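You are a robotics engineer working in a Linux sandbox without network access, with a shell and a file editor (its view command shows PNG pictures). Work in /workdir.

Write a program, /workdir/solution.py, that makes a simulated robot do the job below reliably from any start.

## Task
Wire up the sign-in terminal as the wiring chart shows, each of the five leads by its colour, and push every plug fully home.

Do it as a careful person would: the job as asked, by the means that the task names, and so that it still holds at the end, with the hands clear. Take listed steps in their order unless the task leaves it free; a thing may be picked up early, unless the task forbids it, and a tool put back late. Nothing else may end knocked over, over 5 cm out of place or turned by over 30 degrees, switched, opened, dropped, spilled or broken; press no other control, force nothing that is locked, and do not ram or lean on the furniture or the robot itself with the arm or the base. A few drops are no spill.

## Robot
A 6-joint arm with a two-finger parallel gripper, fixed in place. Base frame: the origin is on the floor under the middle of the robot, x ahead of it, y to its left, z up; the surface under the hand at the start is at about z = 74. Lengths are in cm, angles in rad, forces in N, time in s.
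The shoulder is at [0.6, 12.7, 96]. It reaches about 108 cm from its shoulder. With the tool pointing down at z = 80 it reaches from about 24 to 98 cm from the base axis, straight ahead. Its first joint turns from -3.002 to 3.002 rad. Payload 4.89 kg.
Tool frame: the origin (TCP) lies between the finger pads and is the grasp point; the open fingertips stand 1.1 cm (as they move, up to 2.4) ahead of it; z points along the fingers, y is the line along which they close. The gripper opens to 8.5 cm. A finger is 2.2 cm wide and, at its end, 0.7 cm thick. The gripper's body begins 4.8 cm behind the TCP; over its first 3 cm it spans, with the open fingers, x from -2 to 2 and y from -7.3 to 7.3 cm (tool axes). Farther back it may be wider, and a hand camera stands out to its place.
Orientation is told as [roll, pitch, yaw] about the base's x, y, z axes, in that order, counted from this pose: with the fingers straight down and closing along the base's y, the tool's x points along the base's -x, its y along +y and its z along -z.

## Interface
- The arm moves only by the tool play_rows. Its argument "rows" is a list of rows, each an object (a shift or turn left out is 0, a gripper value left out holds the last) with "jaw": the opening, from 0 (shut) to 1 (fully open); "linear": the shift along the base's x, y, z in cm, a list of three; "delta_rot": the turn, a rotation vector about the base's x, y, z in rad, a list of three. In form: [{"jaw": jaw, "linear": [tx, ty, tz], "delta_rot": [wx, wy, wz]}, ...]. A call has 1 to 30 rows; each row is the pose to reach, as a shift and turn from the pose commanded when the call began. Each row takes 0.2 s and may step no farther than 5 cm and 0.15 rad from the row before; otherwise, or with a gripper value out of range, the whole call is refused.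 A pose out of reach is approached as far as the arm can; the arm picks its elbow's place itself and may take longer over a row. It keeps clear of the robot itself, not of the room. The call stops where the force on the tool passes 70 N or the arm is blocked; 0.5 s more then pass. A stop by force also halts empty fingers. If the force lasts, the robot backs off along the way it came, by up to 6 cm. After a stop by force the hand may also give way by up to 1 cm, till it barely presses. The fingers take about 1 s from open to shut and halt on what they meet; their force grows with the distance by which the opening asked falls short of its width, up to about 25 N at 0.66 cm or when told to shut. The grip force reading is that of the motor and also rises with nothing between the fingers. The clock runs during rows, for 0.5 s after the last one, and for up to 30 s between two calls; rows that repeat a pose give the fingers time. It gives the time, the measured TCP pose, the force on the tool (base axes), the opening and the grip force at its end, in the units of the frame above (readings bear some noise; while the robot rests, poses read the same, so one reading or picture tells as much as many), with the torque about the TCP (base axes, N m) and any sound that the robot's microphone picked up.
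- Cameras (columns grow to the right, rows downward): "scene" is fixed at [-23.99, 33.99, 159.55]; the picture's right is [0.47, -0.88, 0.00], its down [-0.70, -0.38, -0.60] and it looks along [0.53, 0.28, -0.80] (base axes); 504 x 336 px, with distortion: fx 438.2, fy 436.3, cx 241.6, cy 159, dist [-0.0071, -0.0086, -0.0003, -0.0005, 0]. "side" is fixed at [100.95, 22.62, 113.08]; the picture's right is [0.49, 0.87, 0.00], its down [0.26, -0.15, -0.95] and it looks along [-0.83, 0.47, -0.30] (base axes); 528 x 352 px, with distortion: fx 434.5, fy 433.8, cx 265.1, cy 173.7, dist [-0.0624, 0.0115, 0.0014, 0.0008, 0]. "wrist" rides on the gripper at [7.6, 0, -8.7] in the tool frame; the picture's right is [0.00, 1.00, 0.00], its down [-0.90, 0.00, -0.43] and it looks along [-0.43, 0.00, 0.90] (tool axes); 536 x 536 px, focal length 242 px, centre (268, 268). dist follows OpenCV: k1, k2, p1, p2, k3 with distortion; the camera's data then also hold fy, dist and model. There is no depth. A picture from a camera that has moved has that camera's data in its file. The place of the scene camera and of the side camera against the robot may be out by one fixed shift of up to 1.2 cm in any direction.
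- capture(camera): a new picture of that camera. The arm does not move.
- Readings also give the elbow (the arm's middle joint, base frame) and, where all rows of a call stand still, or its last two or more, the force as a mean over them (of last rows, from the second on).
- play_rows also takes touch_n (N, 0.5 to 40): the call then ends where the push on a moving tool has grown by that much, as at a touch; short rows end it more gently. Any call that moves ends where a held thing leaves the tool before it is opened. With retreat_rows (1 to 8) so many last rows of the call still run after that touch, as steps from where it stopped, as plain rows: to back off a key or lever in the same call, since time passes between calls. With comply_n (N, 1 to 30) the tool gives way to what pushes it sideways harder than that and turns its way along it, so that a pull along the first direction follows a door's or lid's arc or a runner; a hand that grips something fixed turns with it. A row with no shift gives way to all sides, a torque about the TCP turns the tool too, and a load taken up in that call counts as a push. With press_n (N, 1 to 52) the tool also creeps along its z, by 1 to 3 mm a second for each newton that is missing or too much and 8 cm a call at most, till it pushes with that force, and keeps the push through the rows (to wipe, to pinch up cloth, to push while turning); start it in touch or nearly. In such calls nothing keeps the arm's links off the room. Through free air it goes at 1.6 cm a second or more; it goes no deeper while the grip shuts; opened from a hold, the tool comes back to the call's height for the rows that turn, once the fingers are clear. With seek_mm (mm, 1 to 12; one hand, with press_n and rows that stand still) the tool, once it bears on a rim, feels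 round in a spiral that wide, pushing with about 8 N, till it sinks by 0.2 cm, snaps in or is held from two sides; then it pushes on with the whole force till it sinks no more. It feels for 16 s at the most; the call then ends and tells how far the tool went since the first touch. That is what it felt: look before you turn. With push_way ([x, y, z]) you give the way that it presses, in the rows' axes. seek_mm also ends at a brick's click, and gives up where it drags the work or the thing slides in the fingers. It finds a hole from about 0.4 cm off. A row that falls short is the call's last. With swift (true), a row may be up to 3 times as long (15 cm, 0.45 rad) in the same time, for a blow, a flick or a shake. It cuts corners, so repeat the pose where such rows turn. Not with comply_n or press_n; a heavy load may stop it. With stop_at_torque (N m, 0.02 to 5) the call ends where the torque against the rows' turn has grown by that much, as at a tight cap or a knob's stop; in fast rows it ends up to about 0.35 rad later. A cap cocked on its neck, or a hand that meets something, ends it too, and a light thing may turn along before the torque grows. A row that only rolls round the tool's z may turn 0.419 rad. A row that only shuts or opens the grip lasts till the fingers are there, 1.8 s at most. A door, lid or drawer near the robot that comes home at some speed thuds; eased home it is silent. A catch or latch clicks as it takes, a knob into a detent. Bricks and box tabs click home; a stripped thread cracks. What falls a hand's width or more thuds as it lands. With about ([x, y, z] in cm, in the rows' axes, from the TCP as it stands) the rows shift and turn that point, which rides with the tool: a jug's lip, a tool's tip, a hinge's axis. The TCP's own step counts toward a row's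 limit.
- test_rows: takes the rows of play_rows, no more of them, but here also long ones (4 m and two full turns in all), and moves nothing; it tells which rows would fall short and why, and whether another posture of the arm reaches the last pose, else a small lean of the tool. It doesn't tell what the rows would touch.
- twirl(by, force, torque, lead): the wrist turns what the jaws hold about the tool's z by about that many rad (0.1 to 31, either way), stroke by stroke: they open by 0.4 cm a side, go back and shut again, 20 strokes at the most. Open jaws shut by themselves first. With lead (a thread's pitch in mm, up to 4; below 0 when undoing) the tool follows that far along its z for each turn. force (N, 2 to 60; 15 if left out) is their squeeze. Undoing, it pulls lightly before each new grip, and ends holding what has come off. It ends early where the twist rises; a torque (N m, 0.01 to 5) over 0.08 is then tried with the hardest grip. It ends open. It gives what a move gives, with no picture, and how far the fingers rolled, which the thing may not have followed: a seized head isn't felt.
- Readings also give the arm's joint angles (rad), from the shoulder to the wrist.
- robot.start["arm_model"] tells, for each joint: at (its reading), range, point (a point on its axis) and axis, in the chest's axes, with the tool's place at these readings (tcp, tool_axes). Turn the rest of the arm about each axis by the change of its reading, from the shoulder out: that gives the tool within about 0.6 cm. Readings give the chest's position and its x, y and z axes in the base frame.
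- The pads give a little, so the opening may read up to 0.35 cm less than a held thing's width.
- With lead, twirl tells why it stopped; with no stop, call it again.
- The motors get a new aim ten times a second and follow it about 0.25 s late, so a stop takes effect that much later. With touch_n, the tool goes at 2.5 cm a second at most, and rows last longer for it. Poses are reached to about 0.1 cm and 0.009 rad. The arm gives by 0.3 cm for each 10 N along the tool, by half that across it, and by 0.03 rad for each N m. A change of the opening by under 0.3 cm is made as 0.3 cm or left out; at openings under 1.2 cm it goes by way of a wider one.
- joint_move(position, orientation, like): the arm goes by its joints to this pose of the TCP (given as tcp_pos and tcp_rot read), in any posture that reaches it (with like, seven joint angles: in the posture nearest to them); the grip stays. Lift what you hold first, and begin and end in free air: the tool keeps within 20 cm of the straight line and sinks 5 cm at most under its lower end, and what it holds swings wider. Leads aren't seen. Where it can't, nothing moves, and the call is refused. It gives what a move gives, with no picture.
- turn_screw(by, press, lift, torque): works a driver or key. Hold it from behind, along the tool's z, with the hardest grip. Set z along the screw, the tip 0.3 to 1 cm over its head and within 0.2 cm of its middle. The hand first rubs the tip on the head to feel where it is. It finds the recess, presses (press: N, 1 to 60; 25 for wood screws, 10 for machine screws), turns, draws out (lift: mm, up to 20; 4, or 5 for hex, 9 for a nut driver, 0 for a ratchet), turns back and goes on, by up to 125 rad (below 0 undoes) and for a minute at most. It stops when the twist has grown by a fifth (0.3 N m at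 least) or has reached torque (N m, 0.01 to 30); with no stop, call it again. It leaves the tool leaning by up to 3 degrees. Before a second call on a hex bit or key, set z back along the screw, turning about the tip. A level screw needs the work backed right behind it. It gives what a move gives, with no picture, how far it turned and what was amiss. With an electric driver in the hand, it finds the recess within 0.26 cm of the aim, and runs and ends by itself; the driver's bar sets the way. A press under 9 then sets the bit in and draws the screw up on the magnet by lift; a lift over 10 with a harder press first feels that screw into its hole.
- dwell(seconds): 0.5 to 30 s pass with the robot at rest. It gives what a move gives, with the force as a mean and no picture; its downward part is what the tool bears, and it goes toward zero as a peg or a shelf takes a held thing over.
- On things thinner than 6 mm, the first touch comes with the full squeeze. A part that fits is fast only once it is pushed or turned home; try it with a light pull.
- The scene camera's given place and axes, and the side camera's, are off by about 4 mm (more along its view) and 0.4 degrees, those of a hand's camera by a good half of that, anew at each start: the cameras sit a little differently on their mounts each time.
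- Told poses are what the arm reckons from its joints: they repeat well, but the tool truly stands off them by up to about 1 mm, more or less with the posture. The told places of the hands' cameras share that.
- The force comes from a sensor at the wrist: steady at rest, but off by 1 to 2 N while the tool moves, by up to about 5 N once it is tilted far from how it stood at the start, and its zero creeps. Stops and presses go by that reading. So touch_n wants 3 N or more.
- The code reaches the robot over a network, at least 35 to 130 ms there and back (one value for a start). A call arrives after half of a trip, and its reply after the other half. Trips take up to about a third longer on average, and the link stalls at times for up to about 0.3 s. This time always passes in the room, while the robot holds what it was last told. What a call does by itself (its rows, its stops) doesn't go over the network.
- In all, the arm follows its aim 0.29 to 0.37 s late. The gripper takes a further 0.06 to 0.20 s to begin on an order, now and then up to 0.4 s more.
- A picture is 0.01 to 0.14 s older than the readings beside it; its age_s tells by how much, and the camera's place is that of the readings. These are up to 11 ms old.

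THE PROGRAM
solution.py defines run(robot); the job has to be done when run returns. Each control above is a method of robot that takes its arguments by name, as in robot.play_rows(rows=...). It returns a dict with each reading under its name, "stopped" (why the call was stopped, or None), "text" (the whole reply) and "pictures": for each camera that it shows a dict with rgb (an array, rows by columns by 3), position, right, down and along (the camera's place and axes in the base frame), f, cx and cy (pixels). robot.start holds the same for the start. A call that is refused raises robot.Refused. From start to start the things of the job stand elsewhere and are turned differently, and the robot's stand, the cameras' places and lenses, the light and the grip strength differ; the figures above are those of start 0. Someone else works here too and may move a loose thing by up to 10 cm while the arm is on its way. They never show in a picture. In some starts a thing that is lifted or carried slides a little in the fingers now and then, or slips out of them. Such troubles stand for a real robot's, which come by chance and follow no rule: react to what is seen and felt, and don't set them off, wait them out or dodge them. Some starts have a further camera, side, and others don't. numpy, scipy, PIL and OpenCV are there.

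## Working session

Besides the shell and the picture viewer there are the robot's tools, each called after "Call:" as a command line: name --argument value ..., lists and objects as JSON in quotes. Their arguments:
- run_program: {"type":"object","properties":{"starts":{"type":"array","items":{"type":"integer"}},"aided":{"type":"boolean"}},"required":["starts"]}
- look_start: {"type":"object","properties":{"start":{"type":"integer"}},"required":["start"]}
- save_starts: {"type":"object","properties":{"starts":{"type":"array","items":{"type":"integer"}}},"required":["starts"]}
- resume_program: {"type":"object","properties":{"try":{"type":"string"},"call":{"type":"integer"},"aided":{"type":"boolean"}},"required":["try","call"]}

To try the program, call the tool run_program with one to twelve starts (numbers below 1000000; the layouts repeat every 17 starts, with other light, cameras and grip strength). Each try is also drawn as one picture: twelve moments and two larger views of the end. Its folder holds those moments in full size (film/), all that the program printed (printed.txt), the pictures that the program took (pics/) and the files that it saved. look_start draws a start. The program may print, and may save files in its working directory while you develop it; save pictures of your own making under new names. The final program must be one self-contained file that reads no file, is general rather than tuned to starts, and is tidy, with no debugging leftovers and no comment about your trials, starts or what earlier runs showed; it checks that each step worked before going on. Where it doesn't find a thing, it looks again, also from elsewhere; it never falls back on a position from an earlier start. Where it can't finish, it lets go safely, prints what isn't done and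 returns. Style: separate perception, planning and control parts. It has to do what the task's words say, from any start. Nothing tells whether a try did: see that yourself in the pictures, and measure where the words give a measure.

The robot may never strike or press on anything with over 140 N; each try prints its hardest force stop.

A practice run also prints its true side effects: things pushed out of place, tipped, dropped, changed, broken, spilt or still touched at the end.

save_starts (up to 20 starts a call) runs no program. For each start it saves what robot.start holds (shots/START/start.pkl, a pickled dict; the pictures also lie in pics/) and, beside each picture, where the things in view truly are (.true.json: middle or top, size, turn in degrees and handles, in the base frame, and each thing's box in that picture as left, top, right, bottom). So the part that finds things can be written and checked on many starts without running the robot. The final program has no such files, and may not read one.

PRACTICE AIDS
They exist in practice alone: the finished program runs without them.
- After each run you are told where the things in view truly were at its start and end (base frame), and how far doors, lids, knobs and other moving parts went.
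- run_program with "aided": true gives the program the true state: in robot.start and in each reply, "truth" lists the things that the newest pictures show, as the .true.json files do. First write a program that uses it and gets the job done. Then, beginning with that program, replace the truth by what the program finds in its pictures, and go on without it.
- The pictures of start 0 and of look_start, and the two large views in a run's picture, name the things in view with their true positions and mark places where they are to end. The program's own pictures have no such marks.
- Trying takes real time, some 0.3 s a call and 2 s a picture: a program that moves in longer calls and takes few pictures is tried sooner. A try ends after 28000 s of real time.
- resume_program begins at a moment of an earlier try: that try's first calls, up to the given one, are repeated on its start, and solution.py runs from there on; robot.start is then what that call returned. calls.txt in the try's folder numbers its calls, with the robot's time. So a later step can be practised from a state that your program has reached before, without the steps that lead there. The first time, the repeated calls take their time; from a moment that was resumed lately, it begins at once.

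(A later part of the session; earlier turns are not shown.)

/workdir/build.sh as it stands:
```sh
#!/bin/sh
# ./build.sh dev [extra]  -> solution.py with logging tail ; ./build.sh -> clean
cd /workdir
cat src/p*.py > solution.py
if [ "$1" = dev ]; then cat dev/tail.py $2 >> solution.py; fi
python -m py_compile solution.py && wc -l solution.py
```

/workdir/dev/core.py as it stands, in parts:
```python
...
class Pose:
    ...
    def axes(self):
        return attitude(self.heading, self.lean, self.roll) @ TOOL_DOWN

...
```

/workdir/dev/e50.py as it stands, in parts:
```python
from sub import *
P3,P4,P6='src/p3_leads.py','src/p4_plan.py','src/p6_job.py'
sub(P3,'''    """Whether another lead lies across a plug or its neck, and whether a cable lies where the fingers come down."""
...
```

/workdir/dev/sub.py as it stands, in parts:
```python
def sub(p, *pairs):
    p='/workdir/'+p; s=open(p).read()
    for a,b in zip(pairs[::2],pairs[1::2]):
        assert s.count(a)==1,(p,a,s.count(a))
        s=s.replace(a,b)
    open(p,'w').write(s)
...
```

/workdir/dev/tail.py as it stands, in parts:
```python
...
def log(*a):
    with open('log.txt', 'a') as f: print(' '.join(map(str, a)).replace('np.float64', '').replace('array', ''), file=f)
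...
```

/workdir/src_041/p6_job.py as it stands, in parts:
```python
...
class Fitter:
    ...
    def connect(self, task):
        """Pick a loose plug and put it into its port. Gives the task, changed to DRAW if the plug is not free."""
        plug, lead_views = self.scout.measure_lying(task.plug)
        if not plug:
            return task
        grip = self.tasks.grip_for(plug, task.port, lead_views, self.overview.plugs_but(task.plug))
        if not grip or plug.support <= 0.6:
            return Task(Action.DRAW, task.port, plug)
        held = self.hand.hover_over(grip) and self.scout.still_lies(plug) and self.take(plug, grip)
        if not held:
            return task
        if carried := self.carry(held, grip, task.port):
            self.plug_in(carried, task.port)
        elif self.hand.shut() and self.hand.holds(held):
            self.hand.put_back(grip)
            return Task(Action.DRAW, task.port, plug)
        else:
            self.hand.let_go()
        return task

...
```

```bash
cd /workdir && grep -v -E 'push|held|pick|last|grasp True|insert True|inspect|drawplan' runs/041_start167/log.txt | sed 's/  */ /g' | cut -c1-130 | tail -90; grep -E 'reseat|inspect' runs/041_start1{65,70,66,60}/log.txt | sed 's/.*start//; s/  */ /g' | awk '/reseat/ || $4 < -0.1 || /\[-0\.1/'
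```

```text
mount [(-0.2761), (0.1048), (0.1094), (0.0025), (0.0016), (-0.0034)]
wiring blue red green yellow black True
station (([45.87, 66.83, 74.02]), (89.91), [(-31.2, 0, 7.5), (-19.21, 0, 6.0), (-9.31, 0, 6.0), (-4.51, 0, 6.0), (0.3, 2, 6.0), (5
TASK t69 v17 CHIME DRAW green [-20. -3.9 0.6] h179 r0 roll-2 s1.00 seen 10 of 10 setbacks 0
 grasp False lean0.00 roll-0.15 open1.6 dz0.09 w 0.0 22.0
TASK t104 v22 CHIME DRAW green [-20. -3.9 0.7] h178 r1 roll-1 s1.00 seen 10 of 10 setbacks 1
 first choice BADGE PRINTER CONNECT in the way ['green']
TASK t161 v29 DOOR CHIME connect green [16. -6.5 0.7] h26 r-1 roll2 s1.00 seen 10 of 10 setbacks 2
 close green [16. -6.5 0.7] h25 r0 roll3 s0.90 cov/beside [0, 0]
 CARRIES other lead
 put_back None
TASK t247 v41 BADGE PRINTER connect blue [-33.8 -5.8 0.6] h163 r-0 roll-0 s1.00 seen 10 of 10 setbacks 0
 close blue [-33.7 -5.9 0.7] h163 r-0 roll-0 s1.00 cov/beside [0, 0]
TASK t322 v51 PRINTER connect blue [ 6.4 -11.9 0.6] h14 r-0 roll3 s0.98 seen 9 of 9 setbacks 0
 close blue [ 6.3 -11.9 0.7] h14 r2 roll-5 s0.89 cov/beside [0, 1]
 insert False
 insert False
 lay_down roll -0.039401116004808445 [ -9.4 -11.4 3.3] 1.56
TASK t469 v62 PRINTER connect blue [-7.4 -9.6 1. ] h112 r-10 roll4 s0.72 seen 8 of 9 setbacks 1
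 close blue [-7.2 -9.7 0.9] h115 r-11 roll-23 s0.93 cov/beside [0, 0]
TASK t511 v70 PRINTER DRAW blue [-7.4 -9.6 0.9] h111 r-9 roll4 s0.72 seen 8 of 9 setbacks 2
 first choice PRINTER DRAW in the way ['green']
TASK t561 v75 CHIME connect green [-21.7 -23.3 0.7] h44 r0 roll7 s1.00 seen 9 of 9 setbacks 3
 close green [-21.7 -23.3 0.7] h44 r-2 roll3 s1.00 cov/beside [0, 0]
 CARRIES other lead
 put_back None
 first choice PRINTER DRAW in the way ['green']
TASK t629 v85 PRINTER DRAW blue [-17.4 -15.4 0.8] h66 r-0 roll9 s0.98 seen 9 of 9 setbacks 3
 first choice PRINTER DRAW in the way ['green']
TASK t671 v90 PRINTER DRAW blue [-26.9 -16.1 0.6] h47 r0 roll4 s1.00 seen 9 of 9 setbacks 4
TASK t711 v95 PRINTER connect blue [-34.8 -24.3 0.7] h21 r-1 roll-4 s1.00 seen 9 of 9 setbacks 5
 close blue [-34.5 -24.2 1.2] h20 r-14 roll15 s1.00 cov/beside [0, 1]
TASK t782 v103 POWER PACK connect black [ -3.5 -16.6 0.6] h-6 r-1 roll-1 s1.00 seen 8 of 8 setbacks 0
 close black [ -3.5 -16.6 0.7] h-6 r-1 roll-4 s1.00 cov/beside [0, 1]
TASK t861 v111 POWER connect black [ -2.4 -10.2 0.7] h166 r-1 roll-2 s1.00 seen 7 of 7 setbacks 0
 close black [ -2.4 -10.2 0.6] h167 r-1 roll-4 s1.00 cov/beside [0, 0]
TASK t922 v119 NETWORK BOX connect yellow [ 33.4 -21.5 0.6] h-6 r1 roll-9 s1.00 seen 6 of 6 setbacks 0
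 close yellow [ 33.4 -21.5 0.7] h-5 r2 roll-1 s0.88 cov/beside [0, 0]
 insert False
 insert False
 lay_down roll -0.122868517262263 [ 26.7 -20. 2.9] 1.57
TASK t1091 v128 NETWORK BOX connect yellow [ 34.4 -21.3 0.6] h18 r1 roll8 s1.00 seen 6 of 6 setbacks 1
 close yellow [ 34.3 -21.2 0.6] h15 r5 roll8 s0.96 cov/beside [0, 0]
 insert False
 insert False
 lay_down roll -0.03797958975107951 [ 26.9 -20.7 3. ] 1.59
 first choice CHIME CONNECT in the way ['blue']
TASK t1444 v137 CHIME connect green [-28.6 -24.3 0.7] h30 r-0 roll-6 s1.00 seen 6 of 6 setbacks 4
 close green [-28.5 -24.3 0.7] h28 r-1 roll-1 s1.00 cov/beside [0, 0]
 CARRIES other lead
 put_back None
 first choice CHIME CONNECT in the way ['blue']
TASK t1510 v147 CHIME connect green [-36.3 -23.9 0.6] h35 r-2 roll-2 s1.00 seen 6 of 6 setbacks 5
 close green [-36.3 -23.8 0.7] h34 r-1 roll0 s1.00 cov/beside [0, 0]
 first choice DOOR CHIME MOVE_OVER in the way ['blue']
TASK t1588 v155 DOOR CHIME MOVE None seen 5 of 5 setbacks 0
 t1606 heard: pop
 reseat True CHIME False DOOR CHIME True
TASK t1668 v160 CHIME connect green [-14.4 -21.3 0.6] h-178 r0 roll8 s0.98 seen 5 of 5 setbacks 0
 close green [-14.5 -21.3 0.6] h-177 r0 roll2 s0.99 cov/beside [0, 0]
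TASK t1736 v168 CARD READER DRAW red [-10.3 -20. 0.6] h-173 r-1 roll-1 s0.85 seen 4 of 4 setbacks 0
TASK t1776 v173 CARD READER DRAW red [ -3.9 -23.1 0.8] h156 r0 roll-2 s0.94 seen 4 of 4 setbacks 1
TASK t1816 v178 CARD READER connect red [ 11.3 -29.9 0.6] h-178 r-0 roll-7 s1.00 seen 4 of 4 setbacks 2
 close red [ 11.4 -29.9 0.7] h-179 r-0 roll1 s0.93 cov/beside [0, 1]
 insert False
 insert False
 lay_down roll 0.03574389496396657 [-19.1 -20.5 3.1] 1.57
TASK t2168 v187 CARD READER connect red [-23.8 -21.7 0.6] h131 r0 roll-3 s1.00 seen 4 of 4 setbacks 3
 close red [-23.8 -21.6 0.6] h131 r-0 roll0 s1.00 cov/beside [0, 0]
TASK t2230 v195 READER DRAW red [ 16.6 -19. 0.6] h5 r1 roll-2 s1.00 seen 3 of 3 setbacks 0
TASK t2271 v200 READER connect red [ 2.5 -24.1 0.8] h19 r-1 roll1 s0.99 seen 3 of 3 setbacks 1
 close red [ 2.5 -24.1 0.8] h19 r-4 roll1 s0.99 cov/beside [0, 1]
TASK t2458 v208 NET DRAW yellow [ -2.8 -23.7 0.6] h154 r2 roll-0 s0.96 seen 2 of 2 setbacks 2
TASK t2494 v213 NET connect yellow [ 3.8 -25.5 0.7] h178 r-1 roll-12 s1.00 seen 2 of 2 setbacks 3
 close yellow [ 3.7 -25.5 0.8] h178 r0 roll1 s0.92 cov/beside [0, 0]
 insert False
 insert False
 lay_down roll -0.13198875805818955 [ 3.7 -20.3 2.9] 1.59
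TASK t2934 v222 NET connect yellow [ 3.3 -20.9 0.7] h96 r-3 roll-1 s0.99 seen 2 of 2 setbacks 4
 close yellow [ 3.3 -20.9 0.8] h97 r-2 roll-0 s1.00 cov/beside [0, 0]
TASK t2997 v230 NETWORK BOX connect yellow [ 38. -22.2 0.6] h14 r0 roll8 s1.00 seen 1 of 1 setbacks 0
 close yellow [ 38. -22.2 0.6] h12 r0 roll-17 s0.98 cov/beside [0, 0]
END t3082 v246 cpu208 []
165/log.txt: inspect black False [-0.12 0.05 0.06] s0.95 h-1.5 
165/log.txt: inspect black True [-0.15 0.06 0.05] s0.94 h-0.0 
165/log.txt: reseat True POWER PACK True POWER PACK True
170/log.txt: inspect red False [-0.1 -0.42 -0.04] s1.00 h8.9 
170/log.txt: reseat True CARD READER True CARD READER True
170/log.txt: reseat True READER True READER True
166/log.txt: inspect yellow False [-0.19 0.19 0.13] s0.99 h-3.0 
166/log.txt: reseat True NETWORK BOX True NETWORK BOX True
160/log.txt: reseat True POWER PACK False POWER True
160/log.txt: inspect blue False [-0.12 -0.21 -0.03] s1.00 h6.2 
160/log.txt: reseat True BADGE PRINTER True BADGE PRINTER True
160/log.txt: reseat True CARD READER True CARD READER True
160/log.txt: reseat True PRINTER True PRINTER True
160/log.txt: reseat True READER True READER True
```

```bash
cd /workdir/dev && python - <<'EOF'
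from sub import *
sub('src/p6_job.py','''        if not grip or plug.support <= 0.6:
''','''        if not grip or plug.support <= 0.6 or plug.axes[:, 0] @ task.plug.axes[:, 0] < 0:
''','''Gives the task, changed to DRAW if the plug is not free."""''','''Gives the task, as DRAW if the plug is in doubt or not free."""''')
EOF
awk 'length>120' ../src/*.py; cat > t49.py <<'EOF'
from t46 import *
from collections import defaultdict
C=defaultdict(list)
for n in ('032','033','040','041'):
  for d in sorted(glob.glob(f'/workdir/runs/{n}_*')):
    if not os.path.exists(d+'/log.txt'): continue
    for block in open(d+'/log.txt').read().split('TASK')[1:]:
        m=re.match(r' t\d+ v(\d+) (.*) connect (\w+)',block)
        if not m: continue
        block=block.split('inspect')[0]
        why=('ok' if 'insert True' in block else 'carries' if 'CARRIES' in block else 'insert' if 'insert False' in block else 'side' if 'lay_down' in block else 'notfound' if '  close' not in block else 'moved' if 'moved away' in block else 'pickNone' if 'pick None' in block else 'putback' if 'pick x' in block and 'put_back' in block else 'lost' if 'pick x' in block else 'todraw' if 'drawplan' in block else 'other')
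        C[why].append(os.path.basename(d)[:3]+'_'+os.path.basename(d)[-3:]+':'+m.group(1)+m.group(3)[:3])
for k,v in C.items(): print(k,len(v),'' if k=='ok' else ' '.join(v))
EOF
python t49.py
```

```text
ok 464 
todraw 12 032_123:65blu 032_130:120yel 032_132:97gre 033_133:75red 033_137:555yel 033_141:17gre 033_142:41gre 040_151:25gre 040_153:145yel 041_158:75gre 041_159:45bla 041_168:33bla
pickNone 10 032_127:65blu 032_128:60blu 032_128:66blu 033_133:61blu 033_137:572yel 033_137:580yel 033_142:35gre 040_156:51blu 041_160:54bla 041_167:62blu
carries 18 032_129:84gre 040_147:32gre 040_152:51blu 040_153:89gre 040_157:43gre 041_160:30gre 041_160:147gre 041_160:157gre 041_160:167gre 041_160:177gre 041_160:187gre 041_166:30gre 041_166:104gre 041_166:140gre 041_167:29gre 041_167:75gre 041_167:137gre 041_170:90gre
lost 3 033_133:119yel 033_140:60blu 033_144:53blu
side 21 033_137:191yel 033_137:200yel 033_137:216yel 033_137:225yel 033_137:255yel 033_137:264yel 033_137:287yel 033_137:296yel 033_137:326yel 033_137:335yel 033_137:358yel 033_137:367yel 033_137:397yel 033_137:406yel 033_137:429yel 033_137:438yel 033_137:468yel 033_137:477yel 033_137:500yel 033_137:509yel 033_137:539yel
insert 12 033_140:126yel 033_141:134yel 040_149:113yel 040_153:115blu 041_160:45bla 041_166:40blu 041_167:51blu 041_167:119yel 041_167:128yel 041_167:178red 041_167:213yel 041_168:138yel
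moved 2 040_150:143gre 040_150:151gre
```

```bash
cd /workdir && ./build.sh dev
```

```text
1956 solution.py
```

Call:
run_program --starts '[172,173,174,175,177,179,181,182,183,184,185,188]'

```text
start 172: the program ran to its end; ended at 1029 s after 665 calls; force stops 0; side effects: none; picture: runs/042_start172/film.png
truly, at the start (base frame, cm): blue lead middle [32.2, 47.1, 74.3]; blue plug middle [53.7, 51.1, 74.8], turned -88.0 degrees; blue plug middle [10.8, 42.8, 74.6], turned 91.0 degrees; red lead middle [29.1, 46.0, 74.2]; red plug middle [6.9, 46.9, 74.6], turned 89.0 degrees; red plug middle [51.2, 45.5, 74.6], turned -90.0 degrees; green lead middle [42.3, 62.1, 74.3]; green plug middle [64.7, 61.2, 74.6], turned -91.0 degrees; green plug middle [19.9, 63.2, 74.6], turned 88.0 degrees; yellow lead middle [40.0, 51.5, 74.2]; yellow plug middle [17.6, 51.3, 74.6], turned 91.0 degrees; yellow plug middle [62.3, 51.8, 74.6], turned -86.0 degrees; black lead middle [29.7, 61.0, 74.2]; black plug middle [51.6, 63.2, 74.6], turned -85.0 degrees; black plug middle [7.7, 59.0, 74.6], turned 92.0 degrees
truly, at the end (base frame, cm): blue lead middle [15.0, 54.9, 75.3]; blue plug middle [26.4, 65.5, 77.0], turned 0.0 degrees; blue plug middle [4.5, 65.5, 77.0], turned 0.0 degrees; red lead middle [23.1, 54.2, 75.4]; red plug middle [16.5, 65.5, 77.0], turned 0.0 degrees; red plug middle [31.2, 65.5, 77.0], turned 0.0 degrees; green lead middle [45.9, 54.5, 75.2]; green plug middle [54.3, 65.8, 77.0], turned 0.0 degrees; green plug middle [36.0, 65.8, 77.0], turned 0.0 degrees; yellow lead middle [48.4, 56.6, 75.7]; yellow plug middle [40.8, 65.7, 77.0], turned 0.0 degrees; yellow plug middle [62.8, 65.7, 77.0], turned 0.0 degrees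; black lead middle [60.5, 56.9, 75.4]; black plug middle [71.3, 65.5, 77.0], turned 0.0 degrees; black plug middle [45.6, 65.6, 77.0], turned 0.0 degrees; wiring chart middle [38.7, 88.5, 88.7], turned -1.0 degrees

start 173: the program ran to its end; ended at 926 s after 581 calls; force stops 0; side effects: none; picture: runs/042_start173/film.png
truly, at the start (base frame, cm): blue lead middle [30.6, 53.9, 74.2]; blue plug middle [52.8, 53.4, 74.6], turned -90.0 degrees; blue plug middle [8.5, 53.6, 74.6], turned 95.0 degrees; red lead middle [27.2, 46.0, 74.2]; red plug middle [5.1, 46.9, 74.6], turned 88.0 degrees; red plug middle [49.3, 45.1, 74.6], turned -92.0 degrees; green lead middle [32.3, 61.7, 74.2]; green plug middle [54.7, 61.7, 74.6], turned -90.0 degrees; green plug middle [9.9, 61.7, 74.6], turned 90.0 degrees; yellow lead middle [43.7, 54.2, 74.4]; yellow plug middle [22.3, 49.7, 74.6], turned 87.0 degrees; yellow plug middle [64.8, 60.9, 74.6], turned -77.0 degrees; black lead middle [22.7, 59.8, 74.2]; black plug middle [44.9, 59.6, 74.6], turned -86.0 degrees; black plug middle [0.7, 61.8, 74.6], turned 83.0 degrees; wiring chart middle [31.2, 89.4, 88.7], turned -2.0 degrees
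truly, at the end (base frame, cm): blue lead middle [17.4, 55.5, 75.4]; blue plug middle [26.4, 65.5, 77.0], turned 0.0 degrees; blue plug middle [4.6, 65.5, 77.0], turned 0.0 degrees; red lead middle [23.2, 54.2, 75.4]; red plug middle [16.5, 65.5, 77.0], turned 0.0 degrees; red plug middle [31.2, 65.5, 77.0], turned 0.0 degrees; green lead middle [45.1, 54.5, 75.3]; green plug middle [54.3, 65.8, 77.0], turned 0.0 degrees; green plug middle [36.0, 65.8, 77.0], turned 0.0 degrees; yellow lead middle [50.7, 55.0, 75.4]; yellow plug middle [40.8, 65.7, 77.0], turned 0.0 degrees; yellow plug middle [62.8, 65.7, 77.0], turned 0.0 degrees; black lead middle [57.6, 55.6, 75.4]; black plug middle [71.3, 65.5, 77.0], turned 0.0 degrees; black plug middle [45.6, 65.6, 77.0], turned 0.0 degrees; wiring chart middle [31.2, 89.4, 88.7], turned -2.0 degrees

start 174: the program ran to its end; ended at 1374 s after 928 calls; force stops 0; side effects: none; picture: runs/042_start174/film.png
truly, at the start (base frame, cm): blue lead middle [23.9, 59.3, 74.2]; blue plug middle [46.1, 59.1, 74.6], turned -91.0 degrees; blue plug middle [1.8, 59.6, 74.6], turned 90.0 degrees; red lead middle [46.5, 49.5, 74.3]; red plug middle [24.6, 48.3, 74.6], turned 86.0 degrees; red plug middle [68.4, 51.8, 74.6], turned -86.0 degrees; green lead middle [28.1, 63.9, 74.3]; green plug middle [48.8, 70.9, 74.6], turned -72.0 degrees; green plug middle [7.3, 64.8, 74.6], turned 68.0 degrees; yellow lead middle [43.6, 49.4, 74.2]; yellow plug middle [21.9, 54.4, 74.6], turned 85.0 degrees; yellow plug middle [65.4, 44.5, 74.6], turned -94.0 degrees; black lead middle [48.2, 66.6, 74.2]; black plug middle [70.3, 66.7, 74.6], turned -92.0 degrees; black plug middle [26.2, 68.2, 74.6], turned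 84.0 degrees
truly, at the end (base frame, cm): blue lead middle [19.0, 61.2, 75.2]; blue plug middle [31.4, 70.5, 77.0], turned 0.0 degrees; blue plug middle [9.5, 70.5, 77.0], turned 0.0 degrees; red lead middle [28.3, 59.3, 75.3]; red plug middle [21.5, 70.5, 77.0], turned 0.0 degrees; red plug middle [36.2, 70.5, 77.0], turned 0.0 degrees; green lead middle [48.1, 60.1, 75.3]; green plug middle [59.3, 70.8, 77.0], turned 0.0 degrees; green plug middle [41.0, 70.8, 77.0], turned 0.0 degrees; yellow lead middle [56.6, 59.9, 75.4]; yellow plug middle [45.8, 70.7, 77.0], turned 0.0 degrees; yellow plug middle [67.8, 70.7, 77.0], turned 0.0 degrees; black lead middle [63.0, 60.8, 75.6]; black plug middle [76.3, 70.5, 77.0], turned 180.0 degrees; black plug middle [50.6, 70.6, 77.0], turned -180.0 degrees; wiring chart middle [40.9, 94.7, 88.7], turned -1.0 degrees

start 175: the program ran to its end; ended at 970 s after 608 calls; force stops 0; side effects: none; picture: runs/042_start175/film.png
truly, at the start (base frame, cm): blue lead middle [29.1, 54.6, 74.2]; blue plug middle [51.2, 56.5, 74.6], turned -84.0 degrees; blue plug middle [7.0, 53.4, 74.6], turned 91.0 degrees; red lead middle [47.1, 49.8, 74.2]; red plug middle [25.0, 51.1, 74.6], turned 87.0 degrees; red plug middle [69.2, 48.5, 74.6], turned -93.0 degrees; green lead middle [38.2, 62.0, 74.2]; green plug middle [60.6, 61.9, 74.6], turned -90.0 degrees; green plug middle [15.8, 62.1, 74.6], turned 90.0 degrees; yellow lead middle [38.6, 44.5, 74.2]; yellow plug middle [16.9, 49.8, 74.6], turned 76.0 degrees; yellow plug middle [60.3, 39.2, 74.6], turned -104.0 degrees; black lead middle [42.9, 54.4, 74.3]; black plug middle [65.0, 54.4, 74.6], turned -90.0 degrees; black plug middle [21.1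, 56.8, 74.7], turned 72.0 degrees; blue tray middle [79.0, -3.0, 75.7], turned -90.0 degrees
truly, at the end (base frame, cm): blue lead middle [13.3, 55.7, 75.3]; blue plug middle [26.4, 65.6, 77.0], turned 0.0 degrees; blue plug middle [4.5, 65.5, 77.0], turned 0.0 degrees; red lead middle [23.0, 54.2, 75.3]; red plug middle [16.5, 65.5, 77.0], turned 0.0 degrees; red plug middle [31.2, 65.5, 77.0], turned 0.0 degrees; green lead middle [43.2, 54.9, 75.3]; green plug middle [54.3, 65.8, 77.0], turned -1.0 degrees; green plug middle [36.0, 65.8, 77.0], turned 0.0 degrees; yellow lead middle [51.6, 54.9, 75.5]; yellow plug middle [40.8, 65.8, 77.0], turned 0.0 degrees; yellow plug middle [62.8, 65.8, 77.0], turned 0.0 degrees; black lead middle [58.6, 55.6, 75.4]; black plug middle [71.3, 65.6, 77.0], turned 0.0 degrees; black plug middle [45.6, 65.6, 77.0], turned 0.0 degrees; wiring chart middle [35.9, 86.6, 88.7], turned 5.0 degrees

start 177: the program ran to its end; ended at 1429 s after 842 calls; force stops 0; side effects: none; picture: runs/042_start177/film.png
truly, at the start (base frame, cm): blue lead middle [36.5, 55.0, 74.3]; blue plug middle [58.5, 57.5, 74.6], turned -83.0 degrees; blue plug middle [14.4, 52.9, 74.6], turned 96.0 degrees; red lead middle [48.1, 56.7, 74.2]; red plug middle [27.1, 51.2, 74.6], turned 91.0 degrees; red plug middle [69.3, 62.3, 74.6], turned -79.0 degrees; green lead middle [32.0, 66.0, 74.2]; green plug middle [54.1, 68.2, 74.6], turned -89.0 degrees; green plug middle [9.9, 64.7, 74.6], turned 87.0 degrees; yellow lead middle [58.0, 55.7, 74.3]; yellow plug middle [35.8, 56.8, 74.7], turned 84.0 degrees; yellow plug middle [80.4, 55.2, 74.6], turned -92.0 degrees; black lead middle [30.2, 68.7, 74.3]; black plug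 middle [51.7, 64.1, 74.6], turned -103.0 degrees; black plug middle [8.3, 68.5, 74.6], turned 102.0 degrees
truly, at the end (base frame, cm): blue lead middle [20.6, 59.9, 75.3]; blue plug middle [31.4, 70.6, 77.0], turned 0.0 degrees; blue plug middle [9.5, 70.5, 77.0], turned 0.0 degrees; red lead middle [28.4, 59.2, 75.4]; red plug middle [21.5, 70.6, 77.0], turned 0.0 degrees; red plug middle [36.2, 70.6, 77.0], turned 0.0 degrees; green lead middle [51.2, 59.6, 75.3]; green plug middle [59.3, 70.8, 77.0], turned 0.0 degrees; green plug middle [41.0, 70.8, 77.0], turned 0.0 degrees; yellow lead middle [54.4, 62.0, 76.0]; yellow plug middle [67.8, 70.8, 77.0], turned 0.0 degrees; yellow plug middle [45.8, 70.8, 77.0], turned 0.0 degrees; black lead middle [62.0, 61.3, 75.2]; black plug middle [76.3, 70.6, 77.0], turned -1.0 degrees; black plug middle [50.6, 70.6, 77.0], turned 0.0 degrees; wiring chart middle [42.1, 93.0, 88.7], turned -2.0 degrees

start 179: the program ran to its end; ended at 4580 s after 2521 calls; force stops 0; side effects: none; picture: runs/042_start179/film.png
truly, at the start (base frame, cm): blue lead middle [31.5, 58.3, 74.2]; blue plug middle [53.5, 54.9, 74.6], turned -99.0 degrees; blue plug middle [9.6, 61.6, 74.6], turned 81.0 degrees; red lead middle [36.3, 47.3, 74.2]; red plug middle [14.3, 49.9, 74.6], turned 83.0 degrees; red plug middle [58.3, 44.7, 74.6], turned -97.0 degrees; green lead middle [39.9, 61.0, 74.5]; green plug middle [61.8, 64.1, 74.6], turned -87.0 degrees; green plug middle [18.2, 60.9, 74.8], turned 76.0 degrees; yellow lead middle [57.0, 49.0, 74.2]; yellow plug middle [34.6, 50.1, 74.6], turned 87.0 degrees; yellow plug middle [79.3, 47.9, 74.6], turned -93.0 degrees; black lead middle [47.3, 59.8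, 74.2]; black plug middle [69.2, 56.5, 74.6], turned -99.0 degrees; black plug middle [25.8, 64.6, 74.6], turned 76.0 degrees
truly, at the end (base frame, cm): blue lead middle [25.2, 55.0, 75.3]; blue plug middle [36.5, 65.5, 77.0], turned 0.0 degrees; blue plug middle [14.5, 65.5, 77.0], turned 0.0 degrees; red lead middle [34.2, 54.7, 75.5]; red plug middle [26.5, 65.5, 77.0], turned 0.0 degrees; red plug middle [41.2, 65.5, 77.0], turned 0.0 degrees; green lead middle [55.1, 55.0, 75.2]; green plug middle [64.3, 65.8, 77.0], turned 0.0 degrees; green plug middle [46.0, 65.8, 77.0], turned 0.0 degrees; yellow lead middle [64.4, 47.9, 74.9]; yellow plug middle [50.8, 47.8, 74.7], turned -171.0 degrees; yellow plug middle [72.8, 65.7, 77.0], turned 0.0 degrees; black lead middle [68.3, 55.7, 75.4]; black plug middle [81.3, 65.5, 77.0], turned 0.0 degrees; black plug middle [55.6, 65.5, 77.0], turned 0.0 degrees; wiring chart middle [50.3, 87.4, 88.7], turned 2.0 degrees
Not done: too many attempts. Ports without their plug: NET.

start 181: the program ran to its end; ended at 1081 s after 653 calls; force stops 0; side effects: none; picture: runs/042_start181/film.png
truly, at the start (base frame, cm): blue lead middle [32.0, 51.0, 74.2]; blue plug middle [54.1, 52.6, 74.6], turned -86.0 degrees; blue plug middle [10.0, 49.3, 74.6], turned 94.0 degrees; red lead middle [39.6, 46.3, 74.2]; red plug middle [18.4, 45.4, 74.6], turned 116.0 degrees; red plug middle [61.1, 43.9, 74.6], turned -78.0 degrees; green lead middle [26.1, 60.6, 74.2]; green plug middle [48.5, 62.3, 74.6], turned -87.0 degrees; green plug middle [3.8, 58.8, 74.6], turned 95.0 degrees; yellow lead middle [40.1, 43.7, 74.3]; yellow plug middle [18.1, 40.5, 74.6], turned 100.0 degrees; yellow plug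 middle [61.7, 49.3, 74.6], turned -71.0 degrees; black lead middle [40.0, 63.3, 74.2]; black plug middle [62.1, 62.0, 74.6], turned -94.0 degrees; black plug middle [17.9, 64.4, 74.6], turned 87.0 degrees
truly, at the end (base frame, cm): blue lead middle [14.9, 54.9, 75.3]; blue plug middle [26.4, 65.5, 77.0], turned 0.0 degrees; blue plug middle [4.5, 65.6, 77.0], turned 0.0 degrees; red lead middle [24.3, 54.1, 75.4]; red plug middle [16.5, 65.5, 77.0], turned 0.0 degrees; red plug middle [31.2, 65.5, 77.0], turned 0.0 degrees; green lead middle [43.4, 54.9, 75.3]; green plug middle [54.3, 65.8, 77.0], turned 0.0 degrees; green plug middle [36.0, 65.8, 77.0], turned 0.0 degrees; yellow lead middle [51.8, 54.9, 75.3]; yellow plug middle [40.8, 65.7, 76.9], turned 0.0 degrees; yellow plug middle [62.8, 65.7, 77.0], turned 0.0 degrees; black lead middle [57.9, 55.9, 75.5]; black plug middle [71.3, 65.6, 76.9], turned 0.0 degrees; black plug middle [45.6, 65.6, 77.0], turned 0.0 degrees; wiring chart middle [33.5, 88.2, 88.7], turned -1.0 degrees

start 182: the program ran to its end; ended at 1202 s after 744 calls; force stops 1, the hardest at 70 N; side effects: none; picture: runs/042_start182/film.png
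truly, at the start (base frame, cm): blue lead middle [25.9, 60.0, 74.4]; blue plug middle [47.7, 63.4, 74.6], turned -81.0 degrees; blue plug middle [4.0, 56.7, 74.6], turned 99.0 degrees; red lead middle [37.4, 50.9, 74.2]; red plug middle [15.3, 52.3, 74.6], turned 87.0 degrees; red plug middle [59.5, 49.6, 74.6], turned -94.0 degrees; green lead middle [31.7, 72.2, 74.2]; green plug middle [54.0, 70.3, 74.6], turned -93.0 degrees; green plug middle [9.4, 73.3, 74.6], turned 88.0 degrees; yellow lead middle [44.0, 64.8, 74.3]; yellow plug middle [22.4, 58.9, 74.8], turned 107.0 degrees; yellow plug middle [65.7, 70.0, 74.6], turned -76.0 degrees; black lead middle [31.8, 71.5, 74.3]; black plug middle [53.4, 74.5, 74.6], turned -94.0 degrees; black plug middle [10.2, 68.1, 74.6], turned 92.0 degrees
truly, at the end (base frame, cm): blue lead middle [9.4, 65.1, 75.3]; blue plug middle [21.4, 75.5, 77.0], turned 0.0 degrees; blue plug middle [-0.5, 75.5, 77.0], turned 0.0 degrees; red lead middle [18.6, 64.2, 75.4]; red plug middle [11.5, 75.5, 77.0], turned 0.0 degrees; red plug middle [26.2, 75.5, 77.0], turned 0.0 degrees; green lead middle [43.5, 65.9, 75.6]; green plug middle [49.3, 75.8, 77.0], turned 0.0 degrees; green plug middle [31.0, 75.8, 77.0], turned 0.0 degrees; yellow lead middle [46.7, 65.8, 75.8]; yellow plug middle [35.8, 75.7, 77.0], turned 0.0 degrees; yellow plug middle [57.8, 75.7, 77.0], turned 0.0 degrees; black lead middle [53.9, 65.8, 75.5]; black plug middle [66.3, 75.5, 77.0], turned 0.0 degrees; black plug middle [40.7, 75.5, 77.0], turned 1.0 degrees; wiring chart middle [25.5, 97.2, 88.7], turned 1.0 degrees

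start 183: the program ran to its end; ended at 1434 s after 887 calls; force stops 0; side effects: none; picture: runs/042_start183/film.png
truly, at the start (base frame, cm): blue lead middle [26.7, 55.0, 74.3]; blue plug middle [48.8, 52.9, 74.6], turned -93.0 degrees; blue plug middle [4.8, 57.9, 74.6], turned 84.0 degrees; red lead middle [36.4, 54.7, 74.2]; red plug middle [15.1, 49.9, 74.6], turned 96.0 degrees; red plug middle [57.7, 59.5, 74.6], turned -89.0 degrees; green lead middle [42.8, 62.3, 74.2]; green plug middle [65.2, 60.8, 74.6], turned -94.0 degrees; green plug middle [20.5, 63.7, 74.6], turned 86.0 degrees; yellow lead middle [47.3, 50.3, 74.2]; yellow plug middle [24.9, 49.6, 74.6], turned 92.0 degrees; yellow plug middle [69.6, 51.0, 74.6], turned -88.0 degrees; black lead middle [41.5, 59.2, 74.5]; black plug middle [62.2, 52.2, 74.6], turned -106.0 degrees; black plug middle [20.6, 58.4, 74.6], turned 120.0 degrees
truly, at the end (base frame, cm): blue lead middle [15.2, 55.1, 75.3]; blue plug middle [26.4, 65.5, 77.0], turned 0.0 degrees; blue plug middle [4.5, 65.5, 77.0], turned 0.0 degrees; red lead middle [27.9, 55.8, 75.3]; red plug middle [16.5, 65.5, 77.0], turned 0.0 degrees; red plug middle [31.2, 65.5, 77.0], turned 0.0 degrees; green lead middle [43.3, 55.4, 75.2]; green plug middle [54.3, 65.8, 77.0], turned 0.0 degrees; green plug middle [36.0, 65.8, 77.0], turned 0.0 degrees; yellow lead middle [50.0, 55.1, 75.4]; yellow plug middle [40.8, 65.7, 77.0], turned 0.0 degrees; yellow plug middle [62.7, 65.6, 77.0], turned -3.0 degrees; black lead middle [58.7, 57.9, 76.1]; black plug middle [45.6, 65.6, 77.0], turned 0.0 degrees; black plug middle [71.3, 65.5, 77.0], turned 0.0 degrees; wiring chart middle [34.3, 87.8, 88.7], turned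 6.0 degrees

start 184: the program ran to its end; ended at 1051 s after 657 calls; force stops 0; side effects: none; picture: runs/042_start184/film.png
truly, at the start (base frame, cm): blue lead middle [33.7, 58.6, 74.2]; blue plug middle [55.7, 56.1, 74.6], turned -95.0 degrees; blue plug middle [11.7, 61.3, 74.6], turned 83.0 degrees; red lead middle [57.4, 49.9, 74.3]; red plug middle [36.0, 44.5, 74.6], turned 102.0 degrees; red plug middle [79.1, 52.4, 74.6], turned -90.0 degrees; green lead middle [47.9, 62.1, 74.2]; green plug middle [70.3, 61.1, 74.6], turned -93.0 degrees; green plug middle [25.6, 63.1, 74.6], turned 87.0 degrees; yellow lead middle [57.0, 48.0, 74.2]; yellow plug middle [34.8, 49.4, 74.6], turned 95.0 degrees; yellow plug middle [79.2, 45.5, 74.6], turned -95.0 degrees; black lead middle [46.8, 54.6, 74.2]; black plug middle [69.0, 54.0, 74.6], turned -92.0 degrees; black plug middle [24.6, 55.5, 74.6], turned 88.0 degrees
truly, at the end (base frame, cm): blue lead middle [26.7, 55.2, 75.3]; blue plug middle [36.4, 65.5, 77.0], turned 0.0 degrees; blue plug middle [14.5, 65.5, 77.0], turned 0.0 degrees; red lead middle [34.4, 54.3, 75.4]; red plug middle [26.5, 65.5, 77.0], turned 0.0 degrees; red plug middle [41.2, 65.6, 77.0], turned 0.0 degrees; green lead middle [54.5, 54.6, 75.4]; green plug middle [64.3, 65.7, 77.0], turned 0.0 degrees; green plug middle [46.0, 65.8, 77.0], turned 0.0 degrees; yellow lead middle [61.3, 55.0, 75.4]; yellow plug middle [50.8, 65.8, 77.0], turned 0.0 degrees; yellow plug middle [72.8, 65.7, 77.0], turned 0.0 degrees; black lead middle [68.2, 55.6, 75.5]; black plug middle [81.3, 65.6, 77.0], turned 0.0 degrees; black plug middle [55.6, 65.6, 77.0], turned 0.0 degrees; wiring chart middle [51.2,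 89.1, 88.7], turned 0.0 degrees

start 185: the program ran to its end; ended at 1260 s after 772 calls; force stops 0; side effects: none; picture: runs/042_start185/film.png
truly, at the start (base frame, cm): blue lead middle [26.7, 52.1, 74.2]; blue plug middle [48.5, 55.7, 74.6], turned -81.0 degrees; blue plug middle [4.8, 48.5, 74.6], turned 99.0 degrees; red lead middle [50.5, 58.7, 74.4]; red plug middle [28.4, 60.2, 74.6], turned 93.0 degrees; red plug middle [72.6, 57.3, 74.6], turned -92.0 degrees; green lead middle [39.5, 61.3, 74.2]; green plug middle [61.9, 60.8, 74.6], turned -91.0 degrees; green plug middle [17.1, 61.4, 74.6], turned 93.0 degrees; yellow lead middle [54.3, 50.1, 74.2]; yellow plug middle [31.9, 51.4, 74.6], turned 87.0 degrees; yellow plug middle [76.6, 48.8, 74.6], turned -93.0 degrees; black lead middle [31.7, 59.0, 74.3]; black plug middle [53.6, 59.3, 74.6], turned -97.0 degrees; black plug middle [9.7, 57.6, 74.6], turned 92.0 degrees
truly, at the end (base frame, cm): blue lead middle [20.6, 54.9, 75.3]; blue plug middle [31.5, 65.5, 77.0], turned 0.0 degrees; blue plug middle [9.5, 65.5, 77.0], turned 0.0 degrees; red lead middle [32.0, 57.4, 75.5]; red plug middle [21.5, 65.5, 77.0], turned 0.0 degrees; red plug middle [36.3, 65.5, 77.0], turned 0.0 degrees; green lead middle [50.4, 54.8, 75.2]; green plug middle [59.3, 65.8, 77.0], turned 0.0 degrees; green plug middle [41.0, 65.8, 77.0], turned 0.0 degrees; yellow lead middle [56.8, 54.9, 75.4]; yellow plug middle [45.8, 65.7, 77.0], turned 0.0 degrees; yellow plug middle [67.8, 65.7, 77.0], turned 0.0 degrees; black lead middle [63.6, 56.1, 75.6]; black plug middle [50.6, 65.6, 77.0], turned 0.0 degrees; black plug middle [76.3, 65.5, 77.0], turned 180.0 degrees; wiring chart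 middle [45.7, 88.2, 88.7], turned 4.0 degrees

start 188: the program ran to its end; ended at 1633 s after 946 calls; force stops 0; side effects: none; picture: runs/042_start188/film.png
truly, at the start (base frame, cm): blue lead middle [21.5, 50.4, 74.2]; blue plug middle [42.7, 55.3, 74.6], turned -87.0 degrees; blue plug middle [0.5, 43.9, 74.6], turned 103.0 degrees; red lead middle [29.2, 44.7, 74.2]; red plug middle [7.1, 44.0, 74.6], turned 92.0 degrees; red plug middle [51.4, 45.5, 74.6], turned -88.0 degrees; green lead middle [37.2, 60.4, 74.2]; green plug middle [59.3, 56.7, 74.6], turned -99.0 degrees; green plug middle [15.1, 64.1, 74.6], turned 80.0 degrees; yellow lead middle [35.9, 49.1, 74.3]; yellow plug middle [14.2, 51.4, 74.7], turned 72.0 degrees; yellow plug middle [58.1, 50.6, 74.6], turned -87.0 degrees; black lead middle [17.3, 60.0, 74.2]; black plug middle [39.4, 59.0, 74.6], turned -93.0 degrees; black plug middle [-4.9, 61.0, 74.6], turned 87.0 degrees
truly, at the end (base frame, cm): blue lead middle [12.0, 57.2, 75.5]; blue plug middle [-0.4, 65.5, 77.0], turned 0.0 degrees; blue plug middle [21.4, 65.5, 77.0], turned 180.0 degrees; red lead middle [19.2, 54.1, 75.4]; red plug middle [11.5, 65.5, 77.0], turned 0.0 degrees; red plug middle [26.2, 65.5, 77.0], turned 0.0 degrees; green lead middle [39.3, 54.5, 75.2]; green plug middle [49.3, 65.8, 77.0], turned 0.0 degrees; green plug middle [31.0, 65.8, 77.0], turned 0.0 degrees; yellow lead middle [46.6, 55.0, 75.4]; yellow plug middle [35.8, 65.7, 76.9], turned 0.0 degrees; yellow plug middle [57.8, 65.7, 77.0], turned 0.0 degrees; black lead middle [53.5, 55.7, 76.0]; black plug middle [40.6, 65.6, 77.0], turned -4.0 degrees; black plug middle [66.3, 65.5, 77.0], turned 0.0 degrees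; wiring chart middle [23.5, 88.5, 88.7], turned 1.0 degrees
```

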